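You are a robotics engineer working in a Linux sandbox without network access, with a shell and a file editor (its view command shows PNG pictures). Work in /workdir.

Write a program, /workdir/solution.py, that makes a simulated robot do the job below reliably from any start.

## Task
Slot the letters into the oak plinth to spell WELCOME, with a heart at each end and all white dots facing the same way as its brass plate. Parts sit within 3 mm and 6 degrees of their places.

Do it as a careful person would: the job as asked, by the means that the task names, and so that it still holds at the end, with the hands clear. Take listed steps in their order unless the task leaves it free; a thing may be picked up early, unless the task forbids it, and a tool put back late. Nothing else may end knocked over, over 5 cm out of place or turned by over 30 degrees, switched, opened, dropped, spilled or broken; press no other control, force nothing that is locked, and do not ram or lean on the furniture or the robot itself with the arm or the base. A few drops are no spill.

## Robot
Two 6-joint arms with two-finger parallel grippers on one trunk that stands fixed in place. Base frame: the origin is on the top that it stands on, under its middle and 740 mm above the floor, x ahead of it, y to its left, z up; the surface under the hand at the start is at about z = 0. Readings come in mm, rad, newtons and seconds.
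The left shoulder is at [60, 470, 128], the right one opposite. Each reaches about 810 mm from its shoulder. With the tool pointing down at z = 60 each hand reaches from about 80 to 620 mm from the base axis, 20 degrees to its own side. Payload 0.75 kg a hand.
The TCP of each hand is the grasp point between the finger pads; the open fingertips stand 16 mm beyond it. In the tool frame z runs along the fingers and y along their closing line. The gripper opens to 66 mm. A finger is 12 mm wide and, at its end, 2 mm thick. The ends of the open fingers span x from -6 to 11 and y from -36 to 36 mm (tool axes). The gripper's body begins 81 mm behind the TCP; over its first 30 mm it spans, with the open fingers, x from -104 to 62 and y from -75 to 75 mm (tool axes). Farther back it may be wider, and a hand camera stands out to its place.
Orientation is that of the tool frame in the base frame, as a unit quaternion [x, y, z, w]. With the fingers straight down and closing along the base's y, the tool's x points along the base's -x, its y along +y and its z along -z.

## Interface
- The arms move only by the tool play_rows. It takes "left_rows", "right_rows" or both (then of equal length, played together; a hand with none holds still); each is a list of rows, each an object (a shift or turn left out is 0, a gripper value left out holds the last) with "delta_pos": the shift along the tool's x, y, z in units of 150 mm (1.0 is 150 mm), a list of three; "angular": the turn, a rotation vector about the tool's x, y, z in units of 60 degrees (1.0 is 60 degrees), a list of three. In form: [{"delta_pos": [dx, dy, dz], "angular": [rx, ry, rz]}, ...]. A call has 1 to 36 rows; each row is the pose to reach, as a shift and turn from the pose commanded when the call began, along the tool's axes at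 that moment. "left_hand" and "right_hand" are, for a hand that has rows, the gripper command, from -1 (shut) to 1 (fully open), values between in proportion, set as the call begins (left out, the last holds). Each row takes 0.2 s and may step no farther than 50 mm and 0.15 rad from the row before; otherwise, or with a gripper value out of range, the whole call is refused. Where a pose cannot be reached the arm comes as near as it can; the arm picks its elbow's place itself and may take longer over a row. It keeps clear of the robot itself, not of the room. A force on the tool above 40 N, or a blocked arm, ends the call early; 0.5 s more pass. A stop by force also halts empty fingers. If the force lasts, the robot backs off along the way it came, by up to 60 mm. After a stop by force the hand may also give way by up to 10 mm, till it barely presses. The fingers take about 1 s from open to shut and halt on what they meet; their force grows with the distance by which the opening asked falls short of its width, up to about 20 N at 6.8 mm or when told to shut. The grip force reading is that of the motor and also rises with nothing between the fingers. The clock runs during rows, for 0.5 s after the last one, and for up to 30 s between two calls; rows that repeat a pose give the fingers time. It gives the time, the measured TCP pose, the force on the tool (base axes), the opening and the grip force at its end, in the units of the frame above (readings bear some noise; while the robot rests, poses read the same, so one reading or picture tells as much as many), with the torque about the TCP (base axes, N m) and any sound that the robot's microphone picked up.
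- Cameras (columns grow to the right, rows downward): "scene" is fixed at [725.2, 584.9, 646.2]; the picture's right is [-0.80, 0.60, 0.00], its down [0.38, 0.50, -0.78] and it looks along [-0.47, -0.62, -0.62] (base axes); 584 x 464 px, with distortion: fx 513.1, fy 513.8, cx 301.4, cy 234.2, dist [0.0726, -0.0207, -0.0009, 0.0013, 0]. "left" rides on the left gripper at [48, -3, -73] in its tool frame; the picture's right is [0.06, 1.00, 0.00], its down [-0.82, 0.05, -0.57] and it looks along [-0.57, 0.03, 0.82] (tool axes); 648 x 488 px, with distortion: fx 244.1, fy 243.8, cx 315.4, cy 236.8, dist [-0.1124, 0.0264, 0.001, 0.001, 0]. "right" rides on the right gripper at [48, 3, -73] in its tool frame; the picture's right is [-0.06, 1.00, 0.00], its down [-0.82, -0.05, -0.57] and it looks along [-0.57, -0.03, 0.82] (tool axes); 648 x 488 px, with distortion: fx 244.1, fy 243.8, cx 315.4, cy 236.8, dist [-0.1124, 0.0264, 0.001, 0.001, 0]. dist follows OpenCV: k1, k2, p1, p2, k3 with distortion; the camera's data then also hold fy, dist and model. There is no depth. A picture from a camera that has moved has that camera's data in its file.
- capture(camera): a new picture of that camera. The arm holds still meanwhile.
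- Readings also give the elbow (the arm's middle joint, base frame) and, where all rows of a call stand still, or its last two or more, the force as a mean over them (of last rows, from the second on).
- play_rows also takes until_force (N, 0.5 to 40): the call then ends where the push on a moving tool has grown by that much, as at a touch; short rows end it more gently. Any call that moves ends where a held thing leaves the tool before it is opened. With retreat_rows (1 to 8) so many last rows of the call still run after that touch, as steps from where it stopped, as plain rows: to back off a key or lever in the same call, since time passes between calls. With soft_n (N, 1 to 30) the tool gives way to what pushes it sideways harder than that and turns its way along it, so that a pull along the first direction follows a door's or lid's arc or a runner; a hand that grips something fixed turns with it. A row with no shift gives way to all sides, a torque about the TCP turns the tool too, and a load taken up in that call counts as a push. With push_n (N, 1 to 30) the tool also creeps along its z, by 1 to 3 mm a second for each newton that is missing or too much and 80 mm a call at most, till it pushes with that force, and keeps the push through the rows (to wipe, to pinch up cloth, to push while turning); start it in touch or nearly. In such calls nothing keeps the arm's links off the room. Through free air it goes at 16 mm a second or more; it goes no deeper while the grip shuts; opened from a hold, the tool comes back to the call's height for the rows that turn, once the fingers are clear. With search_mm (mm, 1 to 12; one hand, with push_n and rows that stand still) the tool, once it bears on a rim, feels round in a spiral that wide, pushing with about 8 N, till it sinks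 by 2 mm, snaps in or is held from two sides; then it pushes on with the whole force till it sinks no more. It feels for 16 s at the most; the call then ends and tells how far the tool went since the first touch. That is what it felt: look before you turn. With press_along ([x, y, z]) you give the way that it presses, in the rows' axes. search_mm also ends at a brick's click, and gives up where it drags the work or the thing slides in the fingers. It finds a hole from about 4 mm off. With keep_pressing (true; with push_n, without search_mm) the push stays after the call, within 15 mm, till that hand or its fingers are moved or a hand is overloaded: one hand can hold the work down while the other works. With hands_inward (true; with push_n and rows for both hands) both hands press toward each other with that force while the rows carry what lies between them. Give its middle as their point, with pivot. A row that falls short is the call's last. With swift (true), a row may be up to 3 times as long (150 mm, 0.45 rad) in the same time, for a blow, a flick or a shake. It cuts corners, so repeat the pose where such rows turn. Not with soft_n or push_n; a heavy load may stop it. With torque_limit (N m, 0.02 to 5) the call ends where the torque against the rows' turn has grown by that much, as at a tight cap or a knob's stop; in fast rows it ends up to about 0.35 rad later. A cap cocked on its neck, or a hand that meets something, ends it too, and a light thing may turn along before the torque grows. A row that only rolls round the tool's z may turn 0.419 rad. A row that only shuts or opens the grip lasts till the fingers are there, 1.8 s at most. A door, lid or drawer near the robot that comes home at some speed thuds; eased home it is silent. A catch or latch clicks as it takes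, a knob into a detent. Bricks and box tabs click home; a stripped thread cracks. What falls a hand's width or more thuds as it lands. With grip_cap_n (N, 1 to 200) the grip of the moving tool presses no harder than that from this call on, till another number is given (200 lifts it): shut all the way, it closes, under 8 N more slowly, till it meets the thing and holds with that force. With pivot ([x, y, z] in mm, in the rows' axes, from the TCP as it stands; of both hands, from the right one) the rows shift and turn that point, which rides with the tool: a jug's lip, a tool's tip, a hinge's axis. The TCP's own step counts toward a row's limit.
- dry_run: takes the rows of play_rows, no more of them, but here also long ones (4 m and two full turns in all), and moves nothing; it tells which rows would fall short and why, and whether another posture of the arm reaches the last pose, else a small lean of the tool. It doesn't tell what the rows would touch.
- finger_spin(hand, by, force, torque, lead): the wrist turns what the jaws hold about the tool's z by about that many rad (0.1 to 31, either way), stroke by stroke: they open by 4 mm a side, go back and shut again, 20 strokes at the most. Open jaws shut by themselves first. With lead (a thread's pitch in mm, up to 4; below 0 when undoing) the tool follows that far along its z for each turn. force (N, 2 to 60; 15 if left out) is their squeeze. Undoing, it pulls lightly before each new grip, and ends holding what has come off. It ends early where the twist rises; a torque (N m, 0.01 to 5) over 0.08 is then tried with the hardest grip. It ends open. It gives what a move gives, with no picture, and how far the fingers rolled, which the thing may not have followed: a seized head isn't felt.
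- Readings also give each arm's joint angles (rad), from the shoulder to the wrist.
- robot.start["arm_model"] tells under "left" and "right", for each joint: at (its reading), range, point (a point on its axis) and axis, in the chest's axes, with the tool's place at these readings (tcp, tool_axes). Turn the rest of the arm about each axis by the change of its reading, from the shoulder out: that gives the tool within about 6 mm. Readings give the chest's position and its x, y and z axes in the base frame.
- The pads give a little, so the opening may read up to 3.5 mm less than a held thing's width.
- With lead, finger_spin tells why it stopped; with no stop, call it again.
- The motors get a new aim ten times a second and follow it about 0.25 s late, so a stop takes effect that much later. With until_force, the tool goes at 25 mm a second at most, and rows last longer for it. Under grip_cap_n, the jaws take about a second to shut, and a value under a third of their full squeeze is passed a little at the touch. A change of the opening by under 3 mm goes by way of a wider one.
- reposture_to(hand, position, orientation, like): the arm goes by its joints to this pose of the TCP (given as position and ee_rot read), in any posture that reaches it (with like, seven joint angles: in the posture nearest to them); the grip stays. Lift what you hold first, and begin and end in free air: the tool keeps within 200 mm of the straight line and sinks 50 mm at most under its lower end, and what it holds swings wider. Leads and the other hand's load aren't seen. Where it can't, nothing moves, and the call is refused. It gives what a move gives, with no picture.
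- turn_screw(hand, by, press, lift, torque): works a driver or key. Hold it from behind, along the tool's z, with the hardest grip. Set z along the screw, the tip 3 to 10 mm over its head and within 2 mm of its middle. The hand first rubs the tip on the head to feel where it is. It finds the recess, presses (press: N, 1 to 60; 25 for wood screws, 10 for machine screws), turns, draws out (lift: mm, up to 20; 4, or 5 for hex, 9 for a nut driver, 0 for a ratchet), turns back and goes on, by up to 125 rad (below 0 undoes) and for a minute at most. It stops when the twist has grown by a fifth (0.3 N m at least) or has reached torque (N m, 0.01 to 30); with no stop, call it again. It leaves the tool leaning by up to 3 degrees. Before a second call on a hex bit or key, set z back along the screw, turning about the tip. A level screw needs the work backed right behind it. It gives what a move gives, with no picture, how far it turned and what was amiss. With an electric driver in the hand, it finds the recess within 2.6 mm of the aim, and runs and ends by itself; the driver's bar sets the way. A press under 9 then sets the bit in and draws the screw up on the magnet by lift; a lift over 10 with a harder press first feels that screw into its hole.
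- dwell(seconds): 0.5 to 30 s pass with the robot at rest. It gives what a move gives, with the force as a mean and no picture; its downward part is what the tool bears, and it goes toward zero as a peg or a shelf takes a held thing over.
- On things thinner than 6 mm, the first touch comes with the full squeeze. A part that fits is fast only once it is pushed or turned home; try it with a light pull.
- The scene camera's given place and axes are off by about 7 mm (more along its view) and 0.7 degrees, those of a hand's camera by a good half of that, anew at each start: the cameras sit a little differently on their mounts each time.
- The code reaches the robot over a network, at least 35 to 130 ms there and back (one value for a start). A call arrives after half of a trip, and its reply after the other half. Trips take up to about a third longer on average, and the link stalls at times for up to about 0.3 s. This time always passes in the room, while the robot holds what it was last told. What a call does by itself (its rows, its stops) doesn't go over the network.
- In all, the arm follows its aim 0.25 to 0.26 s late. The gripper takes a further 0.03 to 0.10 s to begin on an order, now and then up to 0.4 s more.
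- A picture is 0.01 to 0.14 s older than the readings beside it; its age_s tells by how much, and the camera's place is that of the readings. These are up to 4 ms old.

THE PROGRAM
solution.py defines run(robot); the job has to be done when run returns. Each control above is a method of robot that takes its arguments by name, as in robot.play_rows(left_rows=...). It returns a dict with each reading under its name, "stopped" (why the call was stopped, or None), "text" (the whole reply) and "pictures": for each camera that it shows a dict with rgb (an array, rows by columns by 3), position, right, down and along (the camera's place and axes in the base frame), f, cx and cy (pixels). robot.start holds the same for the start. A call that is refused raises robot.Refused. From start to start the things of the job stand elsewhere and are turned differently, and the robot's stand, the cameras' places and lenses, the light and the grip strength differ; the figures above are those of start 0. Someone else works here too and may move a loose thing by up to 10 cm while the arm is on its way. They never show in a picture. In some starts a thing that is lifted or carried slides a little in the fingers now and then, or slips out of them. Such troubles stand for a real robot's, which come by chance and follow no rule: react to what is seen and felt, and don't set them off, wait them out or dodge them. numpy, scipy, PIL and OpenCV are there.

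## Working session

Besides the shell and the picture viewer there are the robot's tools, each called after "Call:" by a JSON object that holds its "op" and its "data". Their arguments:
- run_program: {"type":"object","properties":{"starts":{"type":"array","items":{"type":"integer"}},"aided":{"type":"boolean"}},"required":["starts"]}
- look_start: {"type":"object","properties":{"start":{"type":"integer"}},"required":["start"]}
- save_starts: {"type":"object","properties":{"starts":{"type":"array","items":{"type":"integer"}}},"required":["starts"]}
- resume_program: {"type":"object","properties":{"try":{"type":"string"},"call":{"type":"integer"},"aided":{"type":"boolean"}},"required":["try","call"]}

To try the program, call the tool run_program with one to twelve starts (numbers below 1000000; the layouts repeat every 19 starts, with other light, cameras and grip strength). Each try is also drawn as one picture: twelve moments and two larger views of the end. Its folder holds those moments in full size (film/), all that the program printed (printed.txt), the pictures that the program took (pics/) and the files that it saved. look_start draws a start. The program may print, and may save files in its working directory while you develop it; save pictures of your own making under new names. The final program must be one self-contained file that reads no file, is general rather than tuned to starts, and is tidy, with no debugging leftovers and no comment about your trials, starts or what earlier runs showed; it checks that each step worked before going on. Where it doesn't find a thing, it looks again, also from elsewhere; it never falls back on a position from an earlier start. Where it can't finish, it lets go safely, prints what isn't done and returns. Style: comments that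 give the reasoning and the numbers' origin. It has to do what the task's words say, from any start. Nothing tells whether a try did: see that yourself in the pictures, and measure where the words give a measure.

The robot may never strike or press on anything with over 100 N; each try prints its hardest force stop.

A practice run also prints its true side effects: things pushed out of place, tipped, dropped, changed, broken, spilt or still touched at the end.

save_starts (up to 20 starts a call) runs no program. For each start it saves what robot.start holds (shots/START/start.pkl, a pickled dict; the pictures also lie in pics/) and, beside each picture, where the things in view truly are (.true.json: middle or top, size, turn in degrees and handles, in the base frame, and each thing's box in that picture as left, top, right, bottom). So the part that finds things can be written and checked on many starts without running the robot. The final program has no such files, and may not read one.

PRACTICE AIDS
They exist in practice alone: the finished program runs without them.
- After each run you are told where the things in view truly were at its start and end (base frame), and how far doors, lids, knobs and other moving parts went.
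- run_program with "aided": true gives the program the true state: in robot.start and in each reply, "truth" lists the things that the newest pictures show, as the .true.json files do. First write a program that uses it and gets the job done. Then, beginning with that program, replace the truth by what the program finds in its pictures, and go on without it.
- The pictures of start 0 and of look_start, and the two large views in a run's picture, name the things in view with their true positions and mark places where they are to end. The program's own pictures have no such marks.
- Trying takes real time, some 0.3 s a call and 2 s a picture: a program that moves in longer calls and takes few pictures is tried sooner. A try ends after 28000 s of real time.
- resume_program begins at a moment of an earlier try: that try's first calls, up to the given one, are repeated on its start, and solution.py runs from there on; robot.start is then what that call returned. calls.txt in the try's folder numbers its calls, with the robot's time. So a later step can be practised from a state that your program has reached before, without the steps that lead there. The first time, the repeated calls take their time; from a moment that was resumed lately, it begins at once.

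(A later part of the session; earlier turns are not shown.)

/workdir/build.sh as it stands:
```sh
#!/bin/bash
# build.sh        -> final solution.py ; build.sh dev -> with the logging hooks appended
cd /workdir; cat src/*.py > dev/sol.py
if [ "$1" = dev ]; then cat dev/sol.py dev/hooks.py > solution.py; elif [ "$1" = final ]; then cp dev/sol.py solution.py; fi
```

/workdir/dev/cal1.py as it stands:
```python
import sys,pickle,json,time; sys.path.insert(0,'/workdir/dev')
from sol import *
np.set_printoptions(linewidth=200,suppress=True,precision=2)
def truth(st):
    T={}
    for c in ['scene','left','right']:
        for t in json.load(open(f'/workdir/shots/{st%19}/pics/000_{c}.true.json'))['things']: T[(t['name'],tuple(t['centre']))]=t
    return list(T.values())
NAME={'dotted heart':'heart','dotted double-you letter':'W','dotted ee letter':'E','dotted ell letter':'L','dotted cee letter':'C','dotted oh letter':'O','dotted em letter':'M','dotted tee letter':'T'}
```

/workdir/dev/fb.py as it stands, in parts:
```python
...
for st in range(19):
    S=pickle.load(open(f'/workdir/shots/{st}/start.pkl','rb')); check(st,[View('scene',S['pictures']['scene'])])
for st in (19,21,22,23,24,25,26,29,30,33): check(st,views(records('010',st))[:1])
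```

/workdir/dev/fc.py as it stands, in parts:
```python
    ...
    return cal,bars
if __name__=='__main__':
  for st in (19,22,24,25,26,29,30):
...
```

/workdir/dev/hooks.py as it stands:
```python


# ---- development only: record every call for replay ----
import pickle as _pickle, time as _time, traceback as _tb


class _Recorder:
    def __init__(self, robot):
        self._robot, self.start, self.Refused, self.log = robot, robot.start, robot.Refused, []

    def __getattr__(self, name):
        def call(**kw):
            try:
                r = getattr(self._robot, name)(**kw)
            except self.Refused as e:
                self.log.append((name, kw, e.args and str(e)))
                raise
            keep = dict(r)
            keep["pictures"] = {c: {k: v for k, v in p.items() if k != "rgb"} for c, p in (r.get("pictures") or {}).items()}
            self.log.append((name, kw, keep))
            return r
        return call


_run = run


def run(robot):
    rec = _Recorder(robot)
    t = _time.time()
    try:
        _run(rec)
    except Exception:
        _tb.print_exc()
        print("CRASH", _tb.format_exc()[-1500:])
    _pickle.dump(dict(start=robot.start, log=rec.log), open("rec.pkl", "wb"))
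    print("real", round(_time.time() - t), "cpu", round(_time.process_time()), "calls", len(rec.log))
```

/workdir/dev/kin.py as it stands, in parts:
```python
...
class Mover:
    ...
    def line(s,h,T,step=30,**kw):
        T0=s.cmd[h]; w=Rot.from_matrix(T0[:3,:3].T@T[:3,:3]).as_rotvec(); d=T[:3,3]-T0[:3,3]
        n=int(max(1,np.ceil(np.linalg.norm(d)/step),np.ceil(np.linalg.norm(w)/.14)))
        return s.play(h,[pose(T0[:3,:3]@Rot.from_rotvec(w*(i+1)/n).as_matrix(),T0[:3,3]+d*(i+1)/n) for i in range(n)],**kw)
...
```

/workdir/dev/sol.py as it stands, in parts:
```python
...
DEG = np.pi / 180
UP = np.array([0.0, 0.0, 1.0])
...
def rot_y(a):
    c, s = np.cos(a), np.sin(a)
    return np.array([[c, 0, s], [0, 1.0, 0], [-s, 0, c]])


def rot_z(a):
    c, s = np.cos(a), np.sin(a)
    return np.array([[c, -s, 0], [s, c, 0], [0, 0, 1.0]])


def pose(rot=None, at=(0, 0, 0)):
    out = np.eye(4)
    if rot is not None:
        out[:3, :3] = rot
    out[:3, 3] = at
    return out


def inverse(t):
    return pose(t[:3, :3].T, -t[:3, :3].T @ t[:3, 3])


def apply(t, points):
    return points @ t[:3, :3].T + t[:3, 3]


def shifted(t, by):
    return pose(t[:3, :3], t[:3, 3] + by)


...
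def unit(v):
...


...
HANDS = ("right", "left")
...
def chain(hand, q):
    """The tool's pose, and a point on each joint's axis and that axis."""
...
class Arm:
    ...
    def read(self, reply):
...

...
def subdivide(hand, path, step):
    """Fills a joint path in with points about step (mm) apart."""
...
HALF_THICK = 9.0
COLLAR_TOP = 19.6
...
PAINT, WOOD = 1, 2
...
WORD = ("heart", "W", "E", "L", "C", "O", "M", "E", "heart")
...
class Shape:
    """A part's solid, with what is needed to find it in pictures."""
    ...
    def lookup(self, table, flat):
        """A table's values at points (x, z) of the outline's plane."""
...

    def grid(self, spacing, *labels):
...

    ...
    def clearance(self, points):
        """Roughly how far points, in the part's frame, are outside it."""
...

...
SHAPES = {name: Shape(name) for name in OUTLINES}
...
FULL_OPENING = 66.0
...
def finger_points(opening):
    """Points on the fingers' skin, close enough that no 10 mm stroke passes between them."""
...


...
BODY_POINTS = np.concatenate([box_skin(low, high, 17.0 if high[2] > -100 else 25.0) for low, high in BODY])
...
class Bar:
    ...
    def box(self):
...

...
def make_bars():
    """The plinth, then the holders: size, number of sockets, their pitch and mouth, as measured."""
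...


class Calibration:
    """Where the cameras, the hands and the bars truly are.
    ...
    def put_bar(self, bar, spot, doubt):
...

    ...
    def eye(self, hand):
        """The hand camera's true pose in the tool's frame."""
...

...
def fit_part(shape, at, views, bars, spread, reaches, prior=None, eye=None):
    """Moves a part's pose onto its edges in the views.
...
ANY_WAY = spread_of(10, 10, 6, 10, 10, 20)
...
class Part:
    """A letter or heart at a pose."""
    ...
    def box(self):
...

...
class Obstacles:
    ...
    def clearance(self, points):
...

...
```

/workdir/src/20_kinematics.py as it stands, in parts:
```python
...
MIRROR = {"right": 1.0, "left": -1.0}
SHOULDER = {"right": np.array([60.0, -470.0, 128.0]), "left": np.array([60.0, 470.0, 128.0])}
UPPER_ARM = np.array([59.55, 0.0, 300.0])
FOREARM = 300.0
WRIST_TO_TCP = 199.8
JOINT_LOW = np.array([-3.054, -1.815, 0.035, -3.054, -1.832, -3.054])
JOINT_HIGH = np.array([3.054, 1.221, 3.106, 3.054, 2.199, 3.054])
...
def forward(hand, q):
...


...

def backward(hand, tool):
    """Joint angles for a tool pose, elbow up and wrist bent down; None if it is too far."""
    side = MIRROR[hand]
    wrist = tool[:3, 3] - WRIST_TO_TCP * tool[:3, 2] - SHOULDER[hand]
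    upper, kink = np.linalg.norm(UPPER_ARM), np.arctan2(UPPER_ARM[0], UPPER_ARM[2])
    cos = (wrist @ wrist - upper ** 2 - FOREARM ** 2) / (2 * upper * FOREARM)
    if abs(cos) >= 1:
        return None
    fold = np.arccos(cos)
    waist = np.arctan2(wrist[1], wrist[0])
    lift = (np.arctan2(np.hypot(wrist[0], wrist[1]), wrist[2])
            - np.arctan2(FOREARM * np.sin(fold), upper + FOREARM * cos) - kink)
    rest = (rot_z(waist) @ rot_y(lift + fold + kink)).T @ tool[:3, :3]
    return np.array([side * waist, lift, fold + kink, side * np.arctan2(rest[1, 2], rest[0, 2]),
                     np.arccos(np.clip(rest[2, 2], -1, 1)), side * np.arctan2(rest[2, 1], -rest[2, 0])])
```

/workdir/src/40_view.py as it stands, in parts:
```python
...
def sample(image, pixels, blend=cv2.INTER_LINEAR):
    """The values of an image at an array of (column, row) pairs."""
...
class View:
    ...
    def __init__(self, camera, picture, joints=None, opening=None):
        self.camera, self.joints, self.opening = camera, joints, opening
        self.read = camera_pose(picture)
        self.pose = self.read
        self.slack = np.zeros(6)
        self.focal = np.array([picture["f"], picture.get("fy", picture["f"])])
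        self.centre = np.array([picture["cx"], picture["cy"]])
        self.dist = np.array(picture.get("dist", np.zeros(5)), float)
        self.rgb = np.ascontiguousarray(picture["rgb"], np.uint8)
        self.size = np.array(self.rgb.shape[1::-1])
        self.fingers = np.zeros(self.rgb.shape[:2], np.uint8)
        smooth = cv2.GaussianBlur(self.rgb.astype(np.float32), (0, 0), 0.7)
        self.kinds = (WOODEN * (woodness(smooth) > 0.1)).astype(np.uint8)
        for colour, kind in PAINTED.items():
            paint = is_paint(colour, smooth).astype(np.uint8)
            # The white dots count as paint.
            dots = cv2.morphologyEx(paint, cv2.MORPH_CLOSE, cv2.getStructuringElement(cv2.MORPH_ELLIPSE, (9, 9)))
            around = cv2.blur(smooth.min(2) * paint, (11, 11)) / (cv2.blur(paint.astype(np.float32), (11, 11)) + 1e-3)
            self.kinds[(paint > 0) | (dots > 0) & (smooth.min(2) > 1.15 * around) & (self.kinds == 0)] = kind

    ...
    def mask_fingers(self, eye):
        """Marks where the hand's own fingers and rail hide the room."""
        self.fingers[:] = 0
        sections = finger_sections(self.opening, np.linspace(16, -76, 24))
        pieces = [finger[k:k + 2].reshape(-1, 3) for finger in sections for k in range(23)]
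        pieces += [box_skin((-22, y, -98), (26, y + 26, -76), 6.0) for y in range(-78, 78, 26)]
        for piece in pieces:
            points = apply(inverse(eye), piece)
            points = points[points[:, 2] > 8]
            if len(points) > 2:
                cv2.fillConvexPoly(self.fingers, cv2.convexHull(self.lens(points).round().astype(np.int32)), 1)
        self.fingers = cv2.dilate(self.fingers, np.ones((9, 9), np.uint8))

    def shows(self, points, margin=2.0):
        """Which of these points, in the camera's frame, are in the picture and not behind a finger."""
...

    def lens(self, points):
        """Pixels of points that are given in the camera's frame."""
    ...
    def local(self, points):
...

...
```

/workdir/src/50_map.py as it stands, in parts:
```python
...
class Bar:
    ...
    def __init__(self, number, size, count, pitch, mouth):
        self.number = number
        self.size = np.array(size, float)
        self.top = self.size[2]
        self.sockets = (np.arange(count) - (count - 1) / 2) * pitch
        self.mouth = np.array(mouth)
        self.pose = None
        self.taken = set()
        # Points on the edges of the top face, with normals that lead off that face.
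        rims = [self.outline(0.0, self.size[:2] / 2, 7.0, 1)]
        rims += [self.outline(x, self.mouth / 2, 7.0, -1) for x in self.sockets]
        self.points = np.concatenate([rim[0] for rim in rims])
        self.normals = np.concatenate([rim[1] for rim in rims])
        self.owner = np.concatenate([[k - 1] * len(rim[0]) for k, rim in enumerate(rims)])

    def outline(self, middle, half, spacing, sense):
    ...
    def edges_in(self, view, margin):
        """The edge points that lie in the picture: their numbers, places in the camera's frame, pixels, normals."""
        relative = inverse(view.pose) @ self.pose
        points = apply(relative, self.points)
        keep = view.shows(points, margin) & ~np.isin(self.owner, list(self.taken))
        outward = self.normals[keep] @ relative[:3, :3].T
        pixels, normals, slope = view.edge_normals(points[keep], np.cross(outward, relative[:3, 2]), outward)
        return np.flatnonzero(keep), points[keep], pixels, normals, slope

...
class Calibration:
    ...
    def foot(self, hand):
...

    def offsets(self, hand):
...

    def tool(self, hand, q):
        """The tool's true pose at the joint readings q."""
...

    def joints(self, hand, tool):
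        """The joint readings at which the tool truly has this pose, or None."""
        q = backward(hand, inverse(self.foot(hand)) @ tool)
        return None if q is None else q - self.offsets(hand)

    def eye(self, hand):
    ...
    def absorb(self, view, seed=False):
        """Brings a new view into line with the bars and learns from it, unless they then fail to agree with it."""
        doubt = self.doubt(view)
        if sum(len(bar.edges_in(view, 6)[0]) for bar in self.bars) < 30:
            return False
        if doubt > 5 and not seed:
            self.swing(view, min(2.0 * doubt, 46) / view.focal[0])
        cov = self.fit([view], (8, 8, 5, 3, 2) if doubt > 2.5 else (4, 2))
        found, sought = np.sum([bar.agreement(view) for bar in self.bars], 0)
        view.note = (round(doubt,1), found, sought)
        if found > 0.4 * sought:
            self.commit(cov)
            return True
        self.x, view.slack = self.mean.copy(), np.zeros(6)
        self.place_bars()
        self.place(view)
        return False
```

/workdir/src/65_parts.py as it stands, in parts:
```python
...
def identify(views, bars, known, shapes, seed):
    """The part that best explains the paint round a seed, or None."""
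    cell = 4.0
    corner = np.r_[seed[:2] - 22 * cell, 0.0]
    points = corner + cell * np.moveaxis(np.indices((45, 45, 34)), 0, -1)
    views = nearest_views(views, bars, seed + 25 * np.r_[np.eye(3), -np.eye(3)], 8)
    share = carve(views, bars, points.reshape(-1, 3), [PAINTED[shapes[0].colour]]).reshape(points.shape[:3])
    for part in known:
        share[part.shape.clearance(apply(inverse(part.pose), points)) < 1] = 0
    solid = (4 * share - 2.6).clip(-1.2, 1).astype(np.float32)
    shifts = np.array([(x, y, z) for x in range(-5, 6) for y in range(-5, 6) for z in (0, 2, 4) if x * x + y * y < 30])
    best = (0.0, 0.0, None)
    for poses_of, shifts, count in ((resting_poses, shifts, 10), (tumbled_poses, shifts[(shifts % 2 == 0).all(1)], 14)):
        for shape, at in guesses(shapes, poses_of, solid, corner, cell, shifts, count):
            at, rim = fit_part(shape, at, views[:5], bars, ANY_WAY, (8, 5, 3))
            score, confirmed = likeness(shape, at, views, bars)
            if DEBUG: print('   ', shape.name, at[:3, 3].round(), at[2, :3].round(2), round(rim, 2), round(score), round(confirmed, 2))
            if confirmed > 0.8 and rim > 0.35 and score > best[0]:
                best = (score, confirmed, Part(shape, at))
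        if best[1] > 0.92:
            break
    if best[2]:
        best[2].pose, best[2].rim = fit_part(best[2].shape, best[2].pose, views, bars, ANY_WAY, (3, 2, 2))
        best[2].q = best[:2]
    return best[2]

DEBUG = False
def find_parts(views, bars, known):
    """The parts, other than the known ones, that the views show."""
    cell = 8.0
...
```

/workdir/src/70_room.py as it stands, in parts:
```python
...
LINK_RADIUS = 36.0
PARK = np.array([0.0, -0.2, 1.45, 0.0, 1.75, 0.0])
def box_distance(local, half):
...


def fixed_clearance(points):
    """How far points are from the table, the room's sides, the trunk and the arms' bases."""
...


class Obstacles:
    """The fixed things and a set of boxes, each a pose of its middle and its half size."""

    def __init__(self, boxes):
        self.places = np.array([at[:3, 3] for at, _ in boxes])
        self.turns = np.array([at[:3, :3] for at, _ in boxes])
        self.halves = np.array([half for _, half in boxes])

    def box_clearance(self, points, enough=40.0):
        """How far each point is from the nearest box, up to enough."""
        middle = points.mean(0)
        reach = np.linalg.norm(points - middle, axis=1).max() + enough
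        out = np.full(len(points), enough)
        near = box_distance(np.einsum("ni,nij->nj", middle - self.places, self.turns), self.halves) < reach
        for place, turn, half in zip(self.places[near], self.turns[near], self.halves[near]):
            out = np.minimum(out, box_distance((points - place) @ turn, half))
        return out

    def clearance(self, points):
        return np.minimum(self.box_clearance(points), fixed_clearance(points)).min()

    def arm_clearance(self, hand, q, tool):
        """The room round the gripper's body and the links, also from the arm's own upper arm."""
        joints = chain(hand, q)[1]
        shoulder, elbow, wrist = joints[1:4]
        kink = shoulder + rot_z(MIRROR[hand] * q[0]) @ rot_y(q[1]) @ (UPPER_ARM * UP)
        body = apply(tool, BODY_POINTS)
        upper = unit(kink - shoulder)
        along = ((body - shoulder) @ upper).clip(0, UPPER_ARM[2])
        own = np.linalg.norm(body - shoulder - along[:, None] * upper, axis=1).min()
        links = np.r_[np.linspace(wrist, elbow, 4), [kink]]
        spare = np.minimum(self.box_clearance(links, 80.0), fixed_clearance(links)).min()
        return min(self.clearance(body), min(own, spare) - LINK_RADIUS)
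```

```bash
cd /workdir && python3 - <<'E'
import re
def sub(f,a,b):
    s=open(f).read(); assert a in s,(f,a); open(f,'w').write(s.replace(a,b))
s=open('src/20_kinematics.py').read()
i=s.index('def backward')
s=s[:i]+'''def backward(hand, tools):
    """Joint angles for one tool pose or an array of them, elbow up and wrist bent down; NaN where it is too far."""
    side = MIRROR[hand]
    x, y, z = np.moveaxis(tools[..., :3, 3] - WRIST_TO_TCP * tools[..., :3, 2] - SHOULDER[hand], -1, 0)
    upper = np.linalg.norm(UPPER_ARM)
    cos = (x * x + y * y + z * z - upper ** 2 - FOREARM ** 2) / (2 * upper * FOREARM)
    fold = np.arccos(np.where(np.abs(cos) < 1, cos, np.nan))
    waist = np.arctan2(y, x)
    lift = np.arctan2(np.hypot(x, y), z) - np.arctan2(FOREARM * np.sin(fold), upper + FOREARM * cos) - KINK
    pitch = lift + fold + KINK
    along = np.stack([np.cos(waist) * np.sin(pitch), np.sin(waist) * np.sin(pitch), np.cos(pitch)], -1)
    across = np.stack([-np.sin(waist), np.cos(waist), 0 * waist], -1)
    rest = np.stack([np.cross(across, along), across, along], -2) @ tools[..., :3, :3]
    return np.stack([side * waist, lift, fold + KINK, side * np.arctan2(rest[..., 1, 2], rest[..., 0, 2]),
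                     np.arccos(np.clip(rest[..., 2, 2], -1, 1)),
                     side * np.arctan2(rest[..., 2, 1], -rest[..., 2, 0])], -1)


def strain(q):
    """A cost that rises near a joint's limit and near a straight elbow or wrist; infinite at them."""
    spare = np.minimum(q - JOINT_LOW, JOINT_HIGH - q).min(-1)
    bend = np.minimum(q[..., 2] - KINK, q[..., 4])
    cost = (np.maximum(0.2 - spare, 0) / 0.15) ** 2 + (np.maximum(0.6 - bend, 0) / 0.3) ** 2
    return np.where((spare > 0.05) & (bend > 0.22), cost, np.inf)


'''
s=s.replace('FOREARM = 300.0\n','KINK = np.arctan2(UPPER_ARM[0], UPPER_ARM[2])\nFOREARM = 300.0\n')
open('src/20_kinematics.py','w').write(s)
sub('src/50_map.py','''    def joints(self, hand, tool):
        """The joint readings at which the tool truly has this pose, or None."""
        q = backward(hand, inverse(self.foot(hand)) @ tool)
        return None if q is None else q - self.offsets(hand)
''','''    def joints(self, hand, tools):
        """The joint readings at which the tool truly has this pose, or each of an array of poses."""
        return backward(hand, inverse(self.foot(hand)) @ tools) - self.offsets(hand)
''')
sub('src/50_map.py',"        self.taken = set()\n","")
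sub('src/50_map.py',"        self.owner = np.concatenate([[k - 1] * len(rim[0]) for k, rim in enumerate(rims)])\n","")
sub('src/50_map.py',"view.shows(points, margin) & ~np.isin(self.owner, list(self.taken))","view.shows(points, margin) & (sample(view.covered, view.lens(points)) == 0)")
sub('src/50_map.py',"        view.note = (round(doubt,1), found, sought)\n","")
sub('src/40_view.py',"        self.fingers = np.zeros(self.rgb.shape[:2], np.uint8)\n","        self.fingers, self.covered = np.zeros((2,) + self.rgb.shape[:2], np.uint8)\n")
sub('src/40_view.py','''        self.fingers[:] = 0
        sections''','''        sections''')
sub('src/40_view.py','''        for piece in pieces:
            points = apply(inverse(eye), piece)
            points = points[points[:, 2] > 8]
            if len(points) > 2:
                cv2.fillConvexPoly(self.fingers, cv2.convexHull(self.lens(points).round().astype(np.int32)), 1)
        self.fingers = cv2.dilate(self.fingers, np.ones((9, 9), np.uint8))
''','''        self.fingers = self.shadow([apply(inverse(eye), piece) for piece in pieces])

    def mask_parts(self, parts):
        self.covered = self.shadow([self.local(apply(part.pose, part.shape.hull_points)) for part in parts])

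    def shadow(self, pieces):
        """The pixels that convex pieces, given in the camera's frame, cover or come within 4 px of."""
        mask = np.zeros(self.rgb.shape[:2], np.uint8)
        for points in pieces:
            points = points[points[:, 2] > 8]
            if len(points) > 2:
                cv2.fillConvexPoly(mask, cv2.convexHull(self.lens(points).round().astype(np.int32)), 1)
        return cv2.dilate(mask, np.ones((9, 9), np.uint8))
''')
s=open('src/65_parts.py').read()
s=re.sub(r'\n *if DEBUG:.*','',s).replace('\nDEBUG = False\n','\n\n')
s=s.replace('''        best[2].pose, best[2].rim = fit_part(best[2].shape, best[2].pose, views, bars, ANY_WAY, (3, 2, 2))
        best[2].q = best[:2]
''','''        best[2].pose = fit_part(best[2].shape, best[2].pose, views, bars, ANY_WAY, (3, 2, 2))[0]
''')
open('src/65_parts.py','w').write(s)
E
cat > src/72_grasps.py <<'E'
# ---------------------------------------------------------------------------
# Ways to hold a part
# ---------------------------------------------------------------------------

# The fingers touch with their last 12 mm; this is the middle of that patch in the tool's frame.
PAD = np.array([2.5, 0.0, 9.0])
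PAD_POINTS = np.array([(x, 0, z) for x in (-4, -2, 0, 2, 4) for z in (-5, -2.5, 0, 2.5, 5)])
# The open fingers stand this far off a part on each side.
FINGER_GAP = 8.0
# Where a part has two parallel narrow sides, besides its collar: x, z and the width there.
SIDES = {"E": [(0, 73.5, 37.2)], "L": [(-12.9, 45, 11.4), (-12.9, 65, 11.4)], "O": [(0, 49, 45)],
         "M": [(0, 35, 48), (0, 55, 48)], "heart": [(0, 48, 49)]}


class Grasp:
    """The tool's pose in a part's frame, and the part's width between the fingers."""

    def __init__(self, tool, width, cost=0.0):
        self.tool, self.width, self.cost = tool, width, cost
        self.opening = min(width + 2 * FINGER_GAP, FULL_OPENING)
        self.by_faces = abs(tool[1, 1]) > 0.7


def pad_pose(closing, along, at):
    rot = np.array([np.cross(closing, along), closing, along]).T
    return pose(rot, at - rot @ PAD)


def face_grasps(shape):
    """Grasps on the two faces, from all round the outline; four well covered spots for each way."""
    spots = Shape.lift(shape.grid(2.0, PAINT), [0])
    for angle in np.arange(0, 360, 15) * DEG:
        along = np.array([np.sin(angle), 0, -np.cos(angle)])
        patches = spots[:, None] + PAD_POINTS @ pad_pose([0, 1, 0], along, PAD)[:3, :3].T
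        bare, slid = ((shape.lookup(shape.labels, (patches + UP * slide)[..., ::2]) == 0).mean(1) for slide in (0, 6))
        # The pads should keep their hold if the part slides down a little.  Near the tenon and over it,
        # a push on the tenon has least leverage.
        costs = 5 * bare + 2 * slid + 0.4 * (spots[:, 0] / 17) ** 2 + spots[:, 2] / 80
        costs[bare > 0.3] = np.inf
        for _ in range(4):
            best = np.argmin(costs)
            for flip in (1, -1) if np.isfinite(costs[best]) else ():
                yield Grasp(pad_pose([0, flip, 0], along, spots[best]), 2 * HALF_THICK, costs[best])
            costs[np.linalg.norm(spots - spots[best], axis=1) < 16] = np.inf


def side_grasps(shape):
    """Grasps on the narrow sides, which alone can take a part that lies on its face."""
    for x, z, width in SIDES.get(shape.name, []) + [(0, 17.3, 48)]:
        for angle in np.arange(-90, 91, 7.5) * DEG:
            along = np.array([0, np.sin(angle), -np.cos(angle)])
            # Off the middle by 4 mm, the fingertips stay clear of a table under the far face.
            at = np.array([x, -4 * np.clip(angle / (30 * DEG), -1, 1), z])
            for flip in (1, -1):
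                yield Grasp(pad_pose([flip, 0, 0], along, at), width, 2.5 if z < COLLAR_TOP else 1.5)


def fits(shape, grasp):
    """Whether the open fingers and the gripper's body are clear of the part itself."""
    return (shape.clearance(apply(grasp.tool, finger_points(grasp.opening))).min() > 4
            and shape.clearance(apply(grasp.tool, BODY_POINTS)).min() > 10)


GRASPS = {name: [grasp for grasp in (*face_grasps(shape), *side_grasps(shape)) if fits(shape, grasp)]
          for name, shape in SHAPES.items()}


E
./build.sh && cd dev && cat > t3.py <<'E'
import time; t=time.time()
from cal1 import *
print(time.time()-t, len(BODY_POINTS), len(finger_points(30)))
q=np.array([.3,.2,1.2,.4,1.3,-.7]); print(backward('left',forward('left',q)), strain(q))
img=np.full((420*1,320*8,3),255,np.uint8)
for i,(n,G) in enumerate(GRASPS.items()):
    S=SHAPES[n]; im=np.full((420,320,3),255,np.uint8); im[S.labels==1]=(150,220,150); im[S.labels==2]=(150,200,230)
    print(n,len(G),sum(g.by_faces for g in G),[ (apply(g.tool,PAD)[::2].round(),round(g.cost,1)) for g in G if g.by_faces and g.tool[2,2]<-.99 and g.tool[1,1]>0])
    for g in G:
        if g.by_faces and g.tool[2,2]<-.7 and g.tool[1,1]>0:
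            p=(apply(g.tool,np.array([PAD,PAD-[0,0,6]]))[:,::2]-S.CORNER)/S.CELL
            cv2.line(im,tuple(p[0].astype(int)),tuple(p[1].astype(int)),(0,0,int(min(255,g.cost*100))),1); cv2.circle(im,tuple(p[0].astype(int)),3,(0,0,int(min(255,g.cost*100))),-1)
    img[:,320*i:320*i+320]=im[::-1]
cv2.imwrite('../v/grasps.png',cv2.resize(img,None,fx=.6,fy=.6,interpolation=cv2.INTER_AREA))
E
python3 t3.py
```

```text
1.5387513637542725 422 240
[ 0.3  0.2  1.2  0.4  1.3 -0.7] 0.0
W 242 192 [(array([-11.,  21.]), np.float64(0.4)), (array([11., 21.]), np.float64(0.4)), (array([-7., 37.]), np.float64(0.5)), (array([ 9., 37.]), np.float64(0.6))]
E 292 192 [(array([-13.,  21.]), np.float64(0.5)), (array([ 3., 21.]), np.float64(0.7)), (array([-13.,  37.]), np.float64(0.7)), (array([-13.,  53.]), np.float64(0.9))]
L 342 192 [(array([-13.,  21.]), np.float64(0.5)), (array([ 3., 21.]), np.float64(0.7)), (array([-13.,  37.]), np.float64(0.7)), (array([-13.,  53.]), np.float64(0.9))]
C 242 192 [(array([-3., 21.]), np.float64(0.6)), (array([-17.,  43.]), np.float64(0.9)), (array([-15.,  59.]), np.float64(1.5)), (array([11., 29.]), np.float64(2.2))]
O 292 192 [(array([-3., 21.]), np.float64(0.6)), (array([-17.,  45.]), np.float64(1.0)), (array([17., 45.]), np.float64(1.0)), (array([13., 61.]), np.float64(1.6))]
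M 342 192 [(array([-19.,  21.]), np.float64(0.8)), (array([19., 21.]), np.float64(0.8)), (array([-1., 43.]), np.float64(0.9)), (array([-19.,  37.]), np.float64(1.0))]
T 242 192 [(array([-1., 21.]), np.float64(0.3)), (array([-1., 37.]), np.float64(0.5)), (array([-1., 53.]), np.float64(0.7)), (array([-1., 69.]), np.float64(1.3))]
heart 292 192 [(array([-1., 21.]), np.float64(0.3)), (array([-1., 37.]), np.float64(0.5)), (array([11., 49.]), np.float64(0.8)), (array([-13.,  49.]), np.float64(0.8))]
```

View /workdir/v/grasps.png

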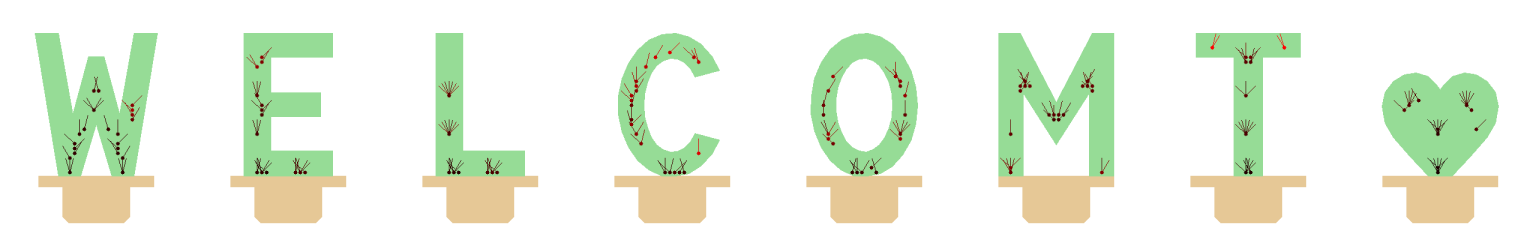

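```bash
cd /workdir && python3 - <<'E'
s=open('src/72_grasps.py').read()
i=s.index('def face_grasps'); j=s.index('def side_grasps')
s=s[:i]+'''def face_grasps(shape):
    """Grasps on the two faces from all round the outline, at the best spot of each side at three heights."""
    spots = Shape.lift(shape.grid(2.0, PAINT), [0])
    # Any lower, the fingertips would meet the plinth.
    spots = spots[spots[:, 2] > 26]
    zones = 2 * np.digitize(spots[:, 2], (40, 60)) + (spots[:, 0] > 0)
    for angle in np.arange(0, 360, 15) * DEG:
        along = np.array([np.sin(angle), 0, -np.cos(angle)])
        patches = spots[:, None] + PAD_POINTS @ pad_pose([0, 1, 0], along, PAD)[:3, :3].T
        bare, slid = ((shape.lookup(shape.labels, (patches + UP * slide)[..., ::2]) == 0).mean(1) for slide in (0, 6))
        # The pads should keep their hold if the part slides down a little.  Near the tenon and over it,
        # a push on the tenon has least leverage.
        costs = 5 * bare + 2 * slid + 0.4 * (spots[:, 0] / 17) ** 2 + spots[:, 2] / 80
        for zone in np.unique(zones[bare < 0.3]):
            best = np.argmin(np.where((zones == zone) & (bare < 0.3), costs, np.inf))
            for flip in (1, -1):
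                yield Grasp(pad_pose([0, flip, 0], along, spots[best]), 2 * HALF_THICK, costs[best])


'''+s[j:]
open('src/72_grasps.py','w').write(s)
s=open('src/70_room.py').read()
i=s.index('class Obstacles')
s=s[:i]+'''class Obstacles:
    """The fixed things, and the boxes of some bars and parts."""

    def __init__(self, things):
        boxes = [thing.box() for thing in things]
        self.poses = np.array([at for at, _ in boxes]).reshape(-1, 4, 4)
        self.halves = np.array([half for _, half in boxes]).reshape(-1, 3)

    def box_clearance(self, points, enough=40.0):
        """How far each point is from the nearest box, up to enough."""
        middle = points.mean(0)
        reach = np.linalg.norm(points - middle, axis=1).max() + enough
        out = np.full(len(points), enough)
        offsets = np.einsum("ni,nij->nj", middle - self.poses[:, :3, 3], self.poses[:, :3, :3])
        near = box_distance(offsets, self.halves) < reach
        for at, half in zip(self.poses[near], self.halves[near]):
            out = np.minimum(out, box_distance((points - at[:3, 3]) @ at[:3, :3], half))
        return out

    def clearance(self, points):
        return np.minimum(self.box_clearance(points), fixed_clearance(points)).min()

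    def arm_clearance(self, hand, q, tool):
        """The room round the gripper's body and the links, also from the arm's own upper arm."""
        joints = chain(hand, q)[1]
        shoulder, elbow, wrist = joints[1:4]
        kink = shoulder + rot_z(MIRROR[hand] * q[0]) @ rot_y(q[1]) @ (UPPER_ARM * UP)
        body = apply(tool, BODY_POINTS)
        upper = unit(kink - shoulder)
        along = ((body - shoulder) @ upper).clip(0, UPPER_ARM[2])
        own = np.linalg.norm(body - shoulder - along[:, None] * upper, axis=1).min()
        links = np.r_[np.linspace(wrist, elbow, 4), [kink]]
        spare = np.minimum(self.box_clearance(links, 80.0), fixed_clearance(links)).min()
        return min(self.clearance(body), min(own, spare) - LINK_RADIUS)


'''
open('src/70_room.py','w').write(s)
E
cat > src/75_paths.py <<'E'
# ---------------------------------------------------------------------------
# Paths.  The hand comes to every place from straight above, and crosses the
# table only at a height where nothing stands.
# ---------------------------------------------------------------------------

# The tallest thing is a letter in the plinth, at 95 mm.
CRUISE = 122.0
# The first stretch above a place must be exactly upright, to clear a socket.
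STRAIGHT = 30.0
# The least room left round the fingers; the gripper's body is known less well and gets 4 mm more.
MARGIN = 3.0


class Paths:
    """Paths for one hand among obstacles.  A load is given as points in the tool's frame."""

    def __init__(self, cal, hand, things, opening, load=np.zeros((0, 3))):
        self.cal, self.hand = cal, hand
        self.obstacles = Obstacles(things)
        self.fingers, self.load = finger_points(opening), load

    def room(self, q):
        """The clearance of fingers and arm."""
        tool = self.cal.tool(self.hand, q)
        return min(self.obstacles.clearance(apply(tool, self.fingers)),
                   self.obstacles.arm_clearance(self.hand, q, tool) - 4)

    def load_room(self, q):
        points = apply(self.cal.tool(self.hand, q), self.load)
        return self.obstacles.clearance(points) if len(points) else np.inf

    def lowest(self, q):
        return apply(self.cal.tool(self.hand, q), np.r_[self.fingers, BODY_POINTS, self.load])[:, 2].min()

    def ascent(self, q, height=CRUISE):
        """From q straight up to that height, and the length of the straight part.

        Where the arm is too short for that, it goes on by its shoulder alone.
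        """
        rises = np.arange(0, height - self.lowest(q) + 10, 10.0)
        tools = np.array([shifted(self.cal.tool(self.hand, q), UP * rise) for rise in rises[1:]]).reshape(-1, 4, 4)
        upward = self.cal.joints(self.hand, tools)
        path = [q] + list(upward[np.cumsum(strain(upward)) < np.inf])
        straight = 10.0 * (len(path) - 1) if len(path) < len(rises) else np.inf
        while self.lowest(path[-1]) < height and len(path) < len(rises) + 4:
            path.append(path[-1] - [0, 0.02, 0, 0, 0, 0])
        return path, straight

    def shaft_room(self, q, loaded):
        """The least clearance on the way up from q; the load counts once it is out of its socket."""
        path, straight = self.ascent(q)
        if straight < STRAIGHT:
            return -np.inf
        return min([self.room(q) for q in path[::2]] + [self.load_room(q) for q in path[2::2] if loaded])

    def route(self, start, goal):
        """A path up, across and down, or None."""
        for height, by in ((CRUISE, []), (CRUISE + 50, []), (CRUISE, [PARK]), (CRUISE + 110, [])):
            up, down = self.ascent(start, height)[0], self.ascent(goal, height)[0][::-1]
            across = subdivide(self.hand, [up[-1]] + by + [down[0]], 25.0)
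            rooms = [min(self.room(q), self.load_room(q), self.lowest(q) - CRUISE + 25) for q in across]
            # Close to the trunk or to its own base the arm may stay as close as it is at the ends.
            if min(rooms) > min(12, rooms[0] - 2, rooms[-1] - 2):
                return up + by + down
        return None


E
cat > src/80_plan.py <<'E'
# ---------------------------------------------------------------------------
# Planning how a part gets to its socket
# ---------------------------------------------------------------------------

class Step:
    """One hand takes a part with a grasp and puts it at a pose."""

    def __init__(self, cost, hand, grasp, to, seats):
        self.cost, self.hand, self.grasp, self.to, self.seats = cost, hand, grasp, to, seats


class Planner:
    """Finds the next step for a part.

    The step goes to the seat if one grasp serves at both ends.  Otherwise the part is stood on
    the table, where the other hand or another grasp can take it on.  If even that can't be
    done, it is laid down where it can be stood up from.  An option is (cost, hand, grasp).
    """

    # What a further step is worth in the costs of grasps; a lean of 35 degrees costs 1.
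    DETOUR = 4.0

    def __init__(self, cal, others, part, luck):
        self.cal, self.others, self.part, self.shape = cal, others, part, part.shape
        # After a failure, chance is added to the costs, so that the next try differs.
        self.luck = luck
        self.rng = np.random.default_rng(luck)

    def reach(self, hand, grasps, poses):
        """The cost, obstacles aside, of each grasp at each pose of the part."""
        tools = poses[:, None] @ np.array([grasp.tool for grasp in grasps])
        lean = np.arccos(np.clip(-tools[..., 2, 2], -1, 1))
        cost = np.where(lean < 80 * DEG, (lean / (35 * DEG)) ** 2, np.inf)
        for rise in (0, STRAIGHT):
            cost += strain(self.cal.joints(hand, pose(at=UP * rise) @ tools)) / 2
        return cost

    def paths(self, hand, grasp):
        return Paths(self.cal, hand, self.others, grasp.opening, apply(inverse(grasp.tool), self.shape.edge_at[::3]))

    def tightness(self, hand, grasp, at, whole=False, loaded=False):
        """The cost of the narrowest clearance at a grasp, or on the whole way down to it."""
        paths, q = self.paths(hand, grasp), self.cal.joints(hand, at @ grasp.tool)
        room = paths.room(q)
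        if whole and room > MARGIN:
            room = paths.shaft_room(q, loaded)
        return (max(10 - room, 0) / 5) ** 2 if room > MARGIN else np.inf

    def options(self, at, grasps):
        """The options for holding the part at a pose, cheapest first."""
        found = []
        for hand in HANDS:
            for cost, grasp in zip(self.reach(hand, grasps, at[None])[0], grasps):
                if cost < np.inf:
                    cost += grasp.cost / 2 + self.tightness(hand, grasp, at) + min(self.luck, 3) * self.rng.random()
                    found.append((cost, hand, grasp))
        return sorted([option for option in found if option[0] < np.inf], key=lambda option: option[0])

    def next_step(self, seat, held=None):
        """held: the hand and the grasp, if the part is in a hand already."""
        grasps = GRASPS[self.shape.name]
        picks = [(0.0, *held)] if held else self.options(self.part.pose, grasps)
        if not held:
            picks = self.open_ones(picks, self.part.pose)
        steps = [self.direct(picks, seat)]
        if not steps[0] or steps[0].cost > 2 * self.DETOUR:
            seats = self.open_ones(self.options(seat, [g for g in grasps if g.by_faces]), seat, True)
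            steps.append(self.relay(picks, self.shape.rests[:1], seats))
        if not any(steps):
            standing = [(g.cost + (np.arccos(-g.tool[2, 2]) / (35 * DEG)) ** 2, hand, g) for g in grasps
                        if apply(g.tool, BODY_POINTS)[:, 2].min() > 12 and g.tool[2, 2] < -0.3 for hand in HANDS]
            steps.append(self.relay(picks, self.shape.rests, standing))
        return min(filter(None, steps), key=lambda step: step.cost, default=None)

    def open_ones(self, options, at, loaded=False):
        """For each hand and way of leaning, the cheapest two options whose way from above is open."""
        kept, ways = [], []
        for cost, hand, grasp in options:
            way = (hand, *np.round(grasp.tool[:3, :3].ravel(), 2))
            if ways.count(way) < 2 and self.tightness(hand, grasp, at, True, loaded) < np.inf:
                kept.append((cost, hand, grasp))
                ways.append(way)
        return kept

    def direct(self, picks, seat):
        best = None
        for cost, hand, grasp in picks:
            cost += grasp.cost / 2 + self.reach(hand, [grasp], seat[None])[0, 0]
            if grasp.by_faces and cost < (best.cost if best else np.inf):
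                cost += self.tightness(hand, grasp, seat, True, True)
                if cost < (best.cost if best else np.inf):
                    best = Step(cost, hand, grasp, seat, True)
        return best

    def free_poses(self, rests):
        """Poses on the table with room round them, and the cost of having little."""
        spots = np.array([(x, y, 25.0) for x in range(140, 561, 30) for y in range(-510, 511, 30)])
        poses, costs = [], []
        for spot, room in zip(spots, np.minimum(Obstacles(self.others).box_clearance(spots, 90.0),
                                                fixed_clearance(spots * [1, 1, 0] + UP * 90) - 50)):
            for rest in rests:
                spare = room - np.linalg.norm(apply(rest, self.shape.hull_points)[:, :2], axis=1).max()
                for yaw in np.arange(0, 360, 15) * DEG if spare > 8 else ():
                    poses.append(pose(rot_z(yaw), spot * [1, 1, 0]) @ rest)
                    costs.append((max(45 - spare, 0) / 25) ** 2)
        return np.array(poses).reshape(-1, 4, 4), np.array(costs)

    def table(self, options, poses):
        """The cost of each option at each pose, obstacles aside."""
        return np.array([cost + grasp.cost / 2 + self.reach(hand, [grasp], poses)[:, 0]
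                         for cost, hand, grasp in options]).T

    def relay(self, picks, rests, onward):
        """A step to a pose on the table from which one of the onward options can take the part."""
        poses, crowding = self.free_poses(rests)
        if not (picks and onward and len(poses)):
            return None
        puts, takes = self.table(picks, poses), self.table(onward, poses)
        bounds = self.DETOUR + crowding + puts.min(1) + takes.min(1)
        best = None
        for k in np.argsort(bounds)[:300]:
            if bounds[k] >= (best.cost - 0.5 if best else np.inf):
                break
            put, (_, hand, grasp) = self.cheapest(picks, puts[k], poses[k])
            cost = self.DETOUR + crowding[k] + put
            if cost < np.inf:
                cost += self.cheapest(onward, takes[k], poses[k])[0]
            if cost < (best.cost if best else np.inf):
                best = Step(cost, hand, grasp, poses[k], False)
        return best

    def cheapest(self, options, costs, at):
        """Of the few options that look cheapest at a pose, the one that is so among the obstacles."""
        best = (np.inf, options[0])
        for k in np.argsort(costs)[:8]:
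            if costs[k] < best[0] - 0.3:
                best = min(best, (costs[k] + self.tightness(*options[k][1:], at, True), options[k]),
                           key=lambda pair: pair[0])
        return best


E
./build.sh && cd dev && cat > tp.py <<'E'
from cal1 import *
import os
def world(st):
    start=pickle.load(open(f'/workdir/shots/{st}/start.pkl','rb')); cal=Calibration(start); bars=make_bars(); T=truth(st); parts=[]; k=1
    for t in T:
        if 'oak' in t['name']: cal.put_bar(bars[0],np.r_[t['centre'][:2],t['yaw']*DEG],1)
        elif 'holder' in t['name']: cal.put_bar(bars[k],np.r_[t['centre'][:2],t['yaw']*DEG],1); k+=1
        else:
            S=SHAPES[NAME[t['name']]]; c=np.array(t['centre'])
            if t['tilt']<10: at=pose(rot_z(t['yaw']*DEG),c-S.middle)
            else:
                r=min(S.rests[1:],key=lambda r:abs(apply(r,S.middle)[2]-c[2]))
                yaw=t['yaw']*DEG
                for f in ('/tmp/parts%d.pkl'%s for s in (st+19,)):
                    if os.path.exists(f):
                        p=[p for p in pickle.load(open(f,'rb')) if np.linalg.norm(p.middle()-c)<25]
                        if p: at=p[0].pose; at=shifted(at,(c-p[0].middle())*[1,1,0]); break
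                else: at=pose(rot_z(yaw),c*[1,1,0])@r
            parts.append(Part(S,at))
    return cal,bars,parts
def show(g,at):
    t=at@g.tool; return f"lean{np.arccos(-t[2,2])/DEG:.0f}"
if __name__=='__main__':
  for st in map(int,sys.argv[1:]):
    cal,bars,parts=world(st); done={}; t0=time.time(); out=[]
    order=sorted(range(9),key=lambda k:-min(np.linalg.norm(bars[0].seat(k)[:3,3]-SHOULDER[h]) for h in HANDS))
    for k in order:
        seat=bars[0].seat(k)
        p=min((p for p in parts if p.shape.name==WORD[k] and p not in done.values()),key=lambda p:np.linalg.norm(p.middle()-seat[:3,3])); s=WORD[k]+':'
        for i in range(4):
            P=Planner(cal,cal.bars+[o for o in parts if o is not p],p,0); step=P.next_step(seat)
            if not step: s+=' NONE'; break
            s+=f" {step.hand[0]}{'A' if step.grasp.by_faces else 'B'}z{apply(step.grasp.tool,PAD)[2]:.0f} {show(step.grasp,p.pose)}>{show(step.grasp,step.to)[4:]} c{step.cost:.1f}"+('' if step.seats else f" @{step.to[0,3]:.0f},{step.to[1,3]:.0f}{'' if step.to[2,2]>.99 else ' LYING'};")
            p.pose=step.to
            if step.seats: done[k]=p; break
        out.append(s)
    print(st,round(time.time()-t0),'s',' | '.join(out),flush=True)
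E
export OMP_NUM_THREADS=1; time python3 tp.py 0 3 17
```

```text
0 10 s M: rAz43 lean45>45 c4.1 | O: rAz37 lean15>15 c2.0 | E: lAz45 lean30>30 c2.7 | heart: lAz27 lean15>15 c1.8 | C: rAz41 lean15>15 c1.4 | L: lAz27 lean0>0 c6.8 @170,-30; rAz41 lean0>0 c0.8 | E: rAz41 lean0>0 c0.8 | W: lAz31 lean0>0 c6.7 @200,-30; rAz31 lean0>0 c0.6 | heart: rAz27 lean0>0 c1.0
3 17 s M: rAz45 lean15>15 c1.3 | E: lBz74 lean15>75 c13.5 @200,210; lAz41 lean0>0 c0.9 | O: NONE | C: rAz43 lean0>0 c1.0 | heart: lAz27 lean0>0 c1.0 | L: lAz27 lean15>15 c7.6 @200,60; rAz41 lean0>0 c0.8 | E: rBz74 lean44>45 c11.7 @380,-300; rAz41 lean0>0 c0.8 | W: lAz31 lean0>0 c6.7 @140,60; rAz31 lean0>0 c0.6 | heart: rAz27 lean0>0 c1.0
17 6 s O: rAz45 lean0>0 c1.1 | M: rAz45 lean15>15 c1.9 | C: rAz43 lean0>0 c1.0 | E: lAz41 lean0>0 c0.8 | L: rAz41 lean15>15 c1.2 | heart: lAz41 lean0>0 c0.6 | E: rAz47 lean60>60 c6.8 | W: rAz31 lean0>0 c1.1 | heart: rAz41 lean0>0 c0.9
real	0m34.435s
user	0m33.991s
sys	0m0.154s
```

```bash
cd /workdir/dev && export OMP_NUM_THREADS=1; (python3 tp.py 1 2 4 5 6 7 8 9 > /tmp/a.txt &  python3 tp.py 10 11 12 13 14 15 16 18 > /tmp/b.txt; wait); cat /tmp/a.txt /tmp/b.txt | sed 's/ | /\n   /g' | grep -E "^[0-9]|NONE|LYING|lean[4-9]|B|>[4-9]" | sed 's/  */ /g' | tr '\n' '|' | sed 's/|\([0-9]\)/\n\1/g'
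```

```text
1 8 s M: rAz45 lean15>15 c1.3
2 6 s L: lAz41 lean45>45 c4.7
4 14 s O: NONE| W: rAz33 lean45>45 c5.6
5 8 s E: lAz45 lean30>30 c3.0| L: lBz65 lean45>45 c12.1 @290,-120; rAz41 lean0>0 c1.1| W: lAz31 lean28>60 c10.4 @230,-30; rAz31 lean0>0 c0.7| E: rAz49 lean35>60 c12.7 @230,-300; rAz41 lean0>0 c1.2
6 8 s E: lBz74 lean45>45 c14.4 @200,180; lAz45 lean30>30 c2.3
7 9 s M: rAz43 lean0>0 c9.5 @200,-240; rAz61 lean30>30 c3.2| E: lAz47 lean45>45 c4.3| L: lAz27 lean34>60 c12.3 @290,-60; rAz41 lean0>0 c0.8
8 5 s O: lAz45 lean0>0 c1.1| W: rAz33 lean45>45 c5.1
9 8 s M: rAz45 lean30>30 c2.6
10 8 s M: rAz45 lean30>30 c2.9| E: lAz47 lean45>45 c5.3| heart: NONE| L: lBz65 lean15>75 c13.4 @170,60; rAz41 lean0>0 c0.8
11 5 s M: rAz61 lean45>45 c5.0| C: NONE| heart: rAz41 lean14>75 c6.5
12 10 s M: rAz45 lean30>30 c2.4
13 7 s O: rAz37 lean15>15 c1.4| W: rAz33 lean45>45 c4.0
14 15 s O: lAz45 lean0>0 c1.4| M: rAz43 lean45>45 c11.2 @200,30; lAz45 lean15>15 c1.3| heart: NONE
15 10 s O: rAz37 lean15>15 c2.3| W: rAz33 lean45>45 c5.2
16 6 s M: rAz45 lean15>15 c1.3| W: rAz47 lean45>45 c4.0
18 8 s E: lAz47 lean45>45 c4.6|
```

```bash
cd /workdir/dev && cat > t4.py <<'E'
from tp import *
for st,name in ((3,'O'),(4,'O'),(10,'heart'),(11,'C'),(14,'heart')):
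    cal,bars,parts=world(st); p=[p for p in parts if p.shape.name==name and p.pose[2,2]<.9][0]
    P=Planner(cal,cal.bars+[o for o in parts if o is not p],p,0)
    o=P.options(p.pose,GRASPS[name]); k=P.open_ones(o,p.pose)
    print(st,name,p.pose[:3].round(2).tolist(),len(o),len(k))
    print('  ',[(h[0],'A' if g.by_faces else 'B',apply(g.tool,PAD)[::2].round().tolist(),show(g,p.pose),show(g,np.eye(4)),round(c,1),round(apply(g.tool,BODY_POINTS)[:,2].min())) for c,h,g in k if g.tool[2,2]<-.1][:12])
E
python3 t4.py | sed 's/np.float64//g'
```

```text
3 O [[-0.04, 0.1, -0.99, 231.24], [-0.0, 0.99, 0.1, -60.97], [1.0, 0.01, -0.04, 24.85]] 58 37
   [('r', 'A', [7.0, 27.0], 'lean17', 'lean75', (0.8), -49), ('r', 'A', [7.0, 27.0], 'lean17', 'lean75', (0.8), -9), ('l', 'A', [7.0, 27.0], 'lean17', 'lean75', (0.8), -49), ('l', 'A', [7.0, 27.0], 'lean17', 'lean75', (0.8), -9), ('r', 'A', [15.0, 41.0], 'lean17', 'lean75', (1.0), -35), ('l', 'A', [15.0, 41.0], 'lean17', 'lean75', (1.0), -35)]
4 O [[-0.05, 0.24, -0.97, 230.23], [0.01, 0.97, 0.24, 23.47], [1.0, 0.0, -0.06, 25.07]] 90 44
   [('r', 'A', [7.0, 27.0], 'lean18', 'lean75', (1.0), -9), ('l', 'A', [7.0, 27.0], 'lean18', 'lean75', (1.0), -9), ('l', 'A', [7.0, 27.0], 'lean18', 'lean75', (1.1), -49), ('r', 'A', [7.0, 27.0], 'lean18', 'lean75', (1.1), -49), ('r', 'A', [15.0, 41.0], 'lean18', 'lean75', (1.2), 5), ('l', 'A', [15.0, 41.0], 'lean18', 'lean75', (1.2), 5), ('r', 'A', [15.0, 61.0], 'lean18', 'lean75', (1.3), -15), ('l', 'A', [15.0, 61.0], 'lean18', 'lean75', (1.3), -15)]
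10 heart [[-0.0, 0.99, -0.16, 337.92], [-0.02, -0.16, -0.99, -2.1], [-1.0, 0.0, 0.02, 23.98]] 0 0
   []
11 C [[-0.14, -0.0, -0.99, 285.1], [0.99, 0.0, -0.14, -251.63], [0.0, -1.0, -0.0, 9.31]] 0 0
   []
14 heart [[0.07, -0.0, 1.0, 295.78], [1.0, 0.0, -0.07, -265.82], [0.0, 1.0, 0.0, 9.0]] 15 15
   [('r', 'B', [0.0, 17.0], 'lean8', 'lean82', (2.1), -31), ('r', 'B', [0.0, 17.0], 'lean8', 'lean82', (2.2), -75), ('r', 'B', [0.0, 48.0], 'lean8', 'lean82', (2.3), -44), ('r', 'B', [0.0, 17.0], 'lean15', 'lean75', (2.4), -19), ('r', 'B', [0.0, 17.0], 'lean15', 'lean75', (2.5), -58), ('r', 'B', [0.0, 17.0], 'lean23', 'lean68', (2.7), -6), ('r', 'B', [0.0, 17.0], 'lean23', 'lean68', (2.9), -41), ('r', 'B', [0.0, 17.0], 'lean30', 'lean60', (3.1), 7), ('r', 'B', [0.0, 17.0], 'lean30', 'lean60', (3.3), -22), ('r', 'B', [0.0, 17.0], 'lean38', 'lean52', (3.8), -3), ('r', 'B', [0.0, 17.0], 'lean38', 'lean52', (4.1), 20)]
```

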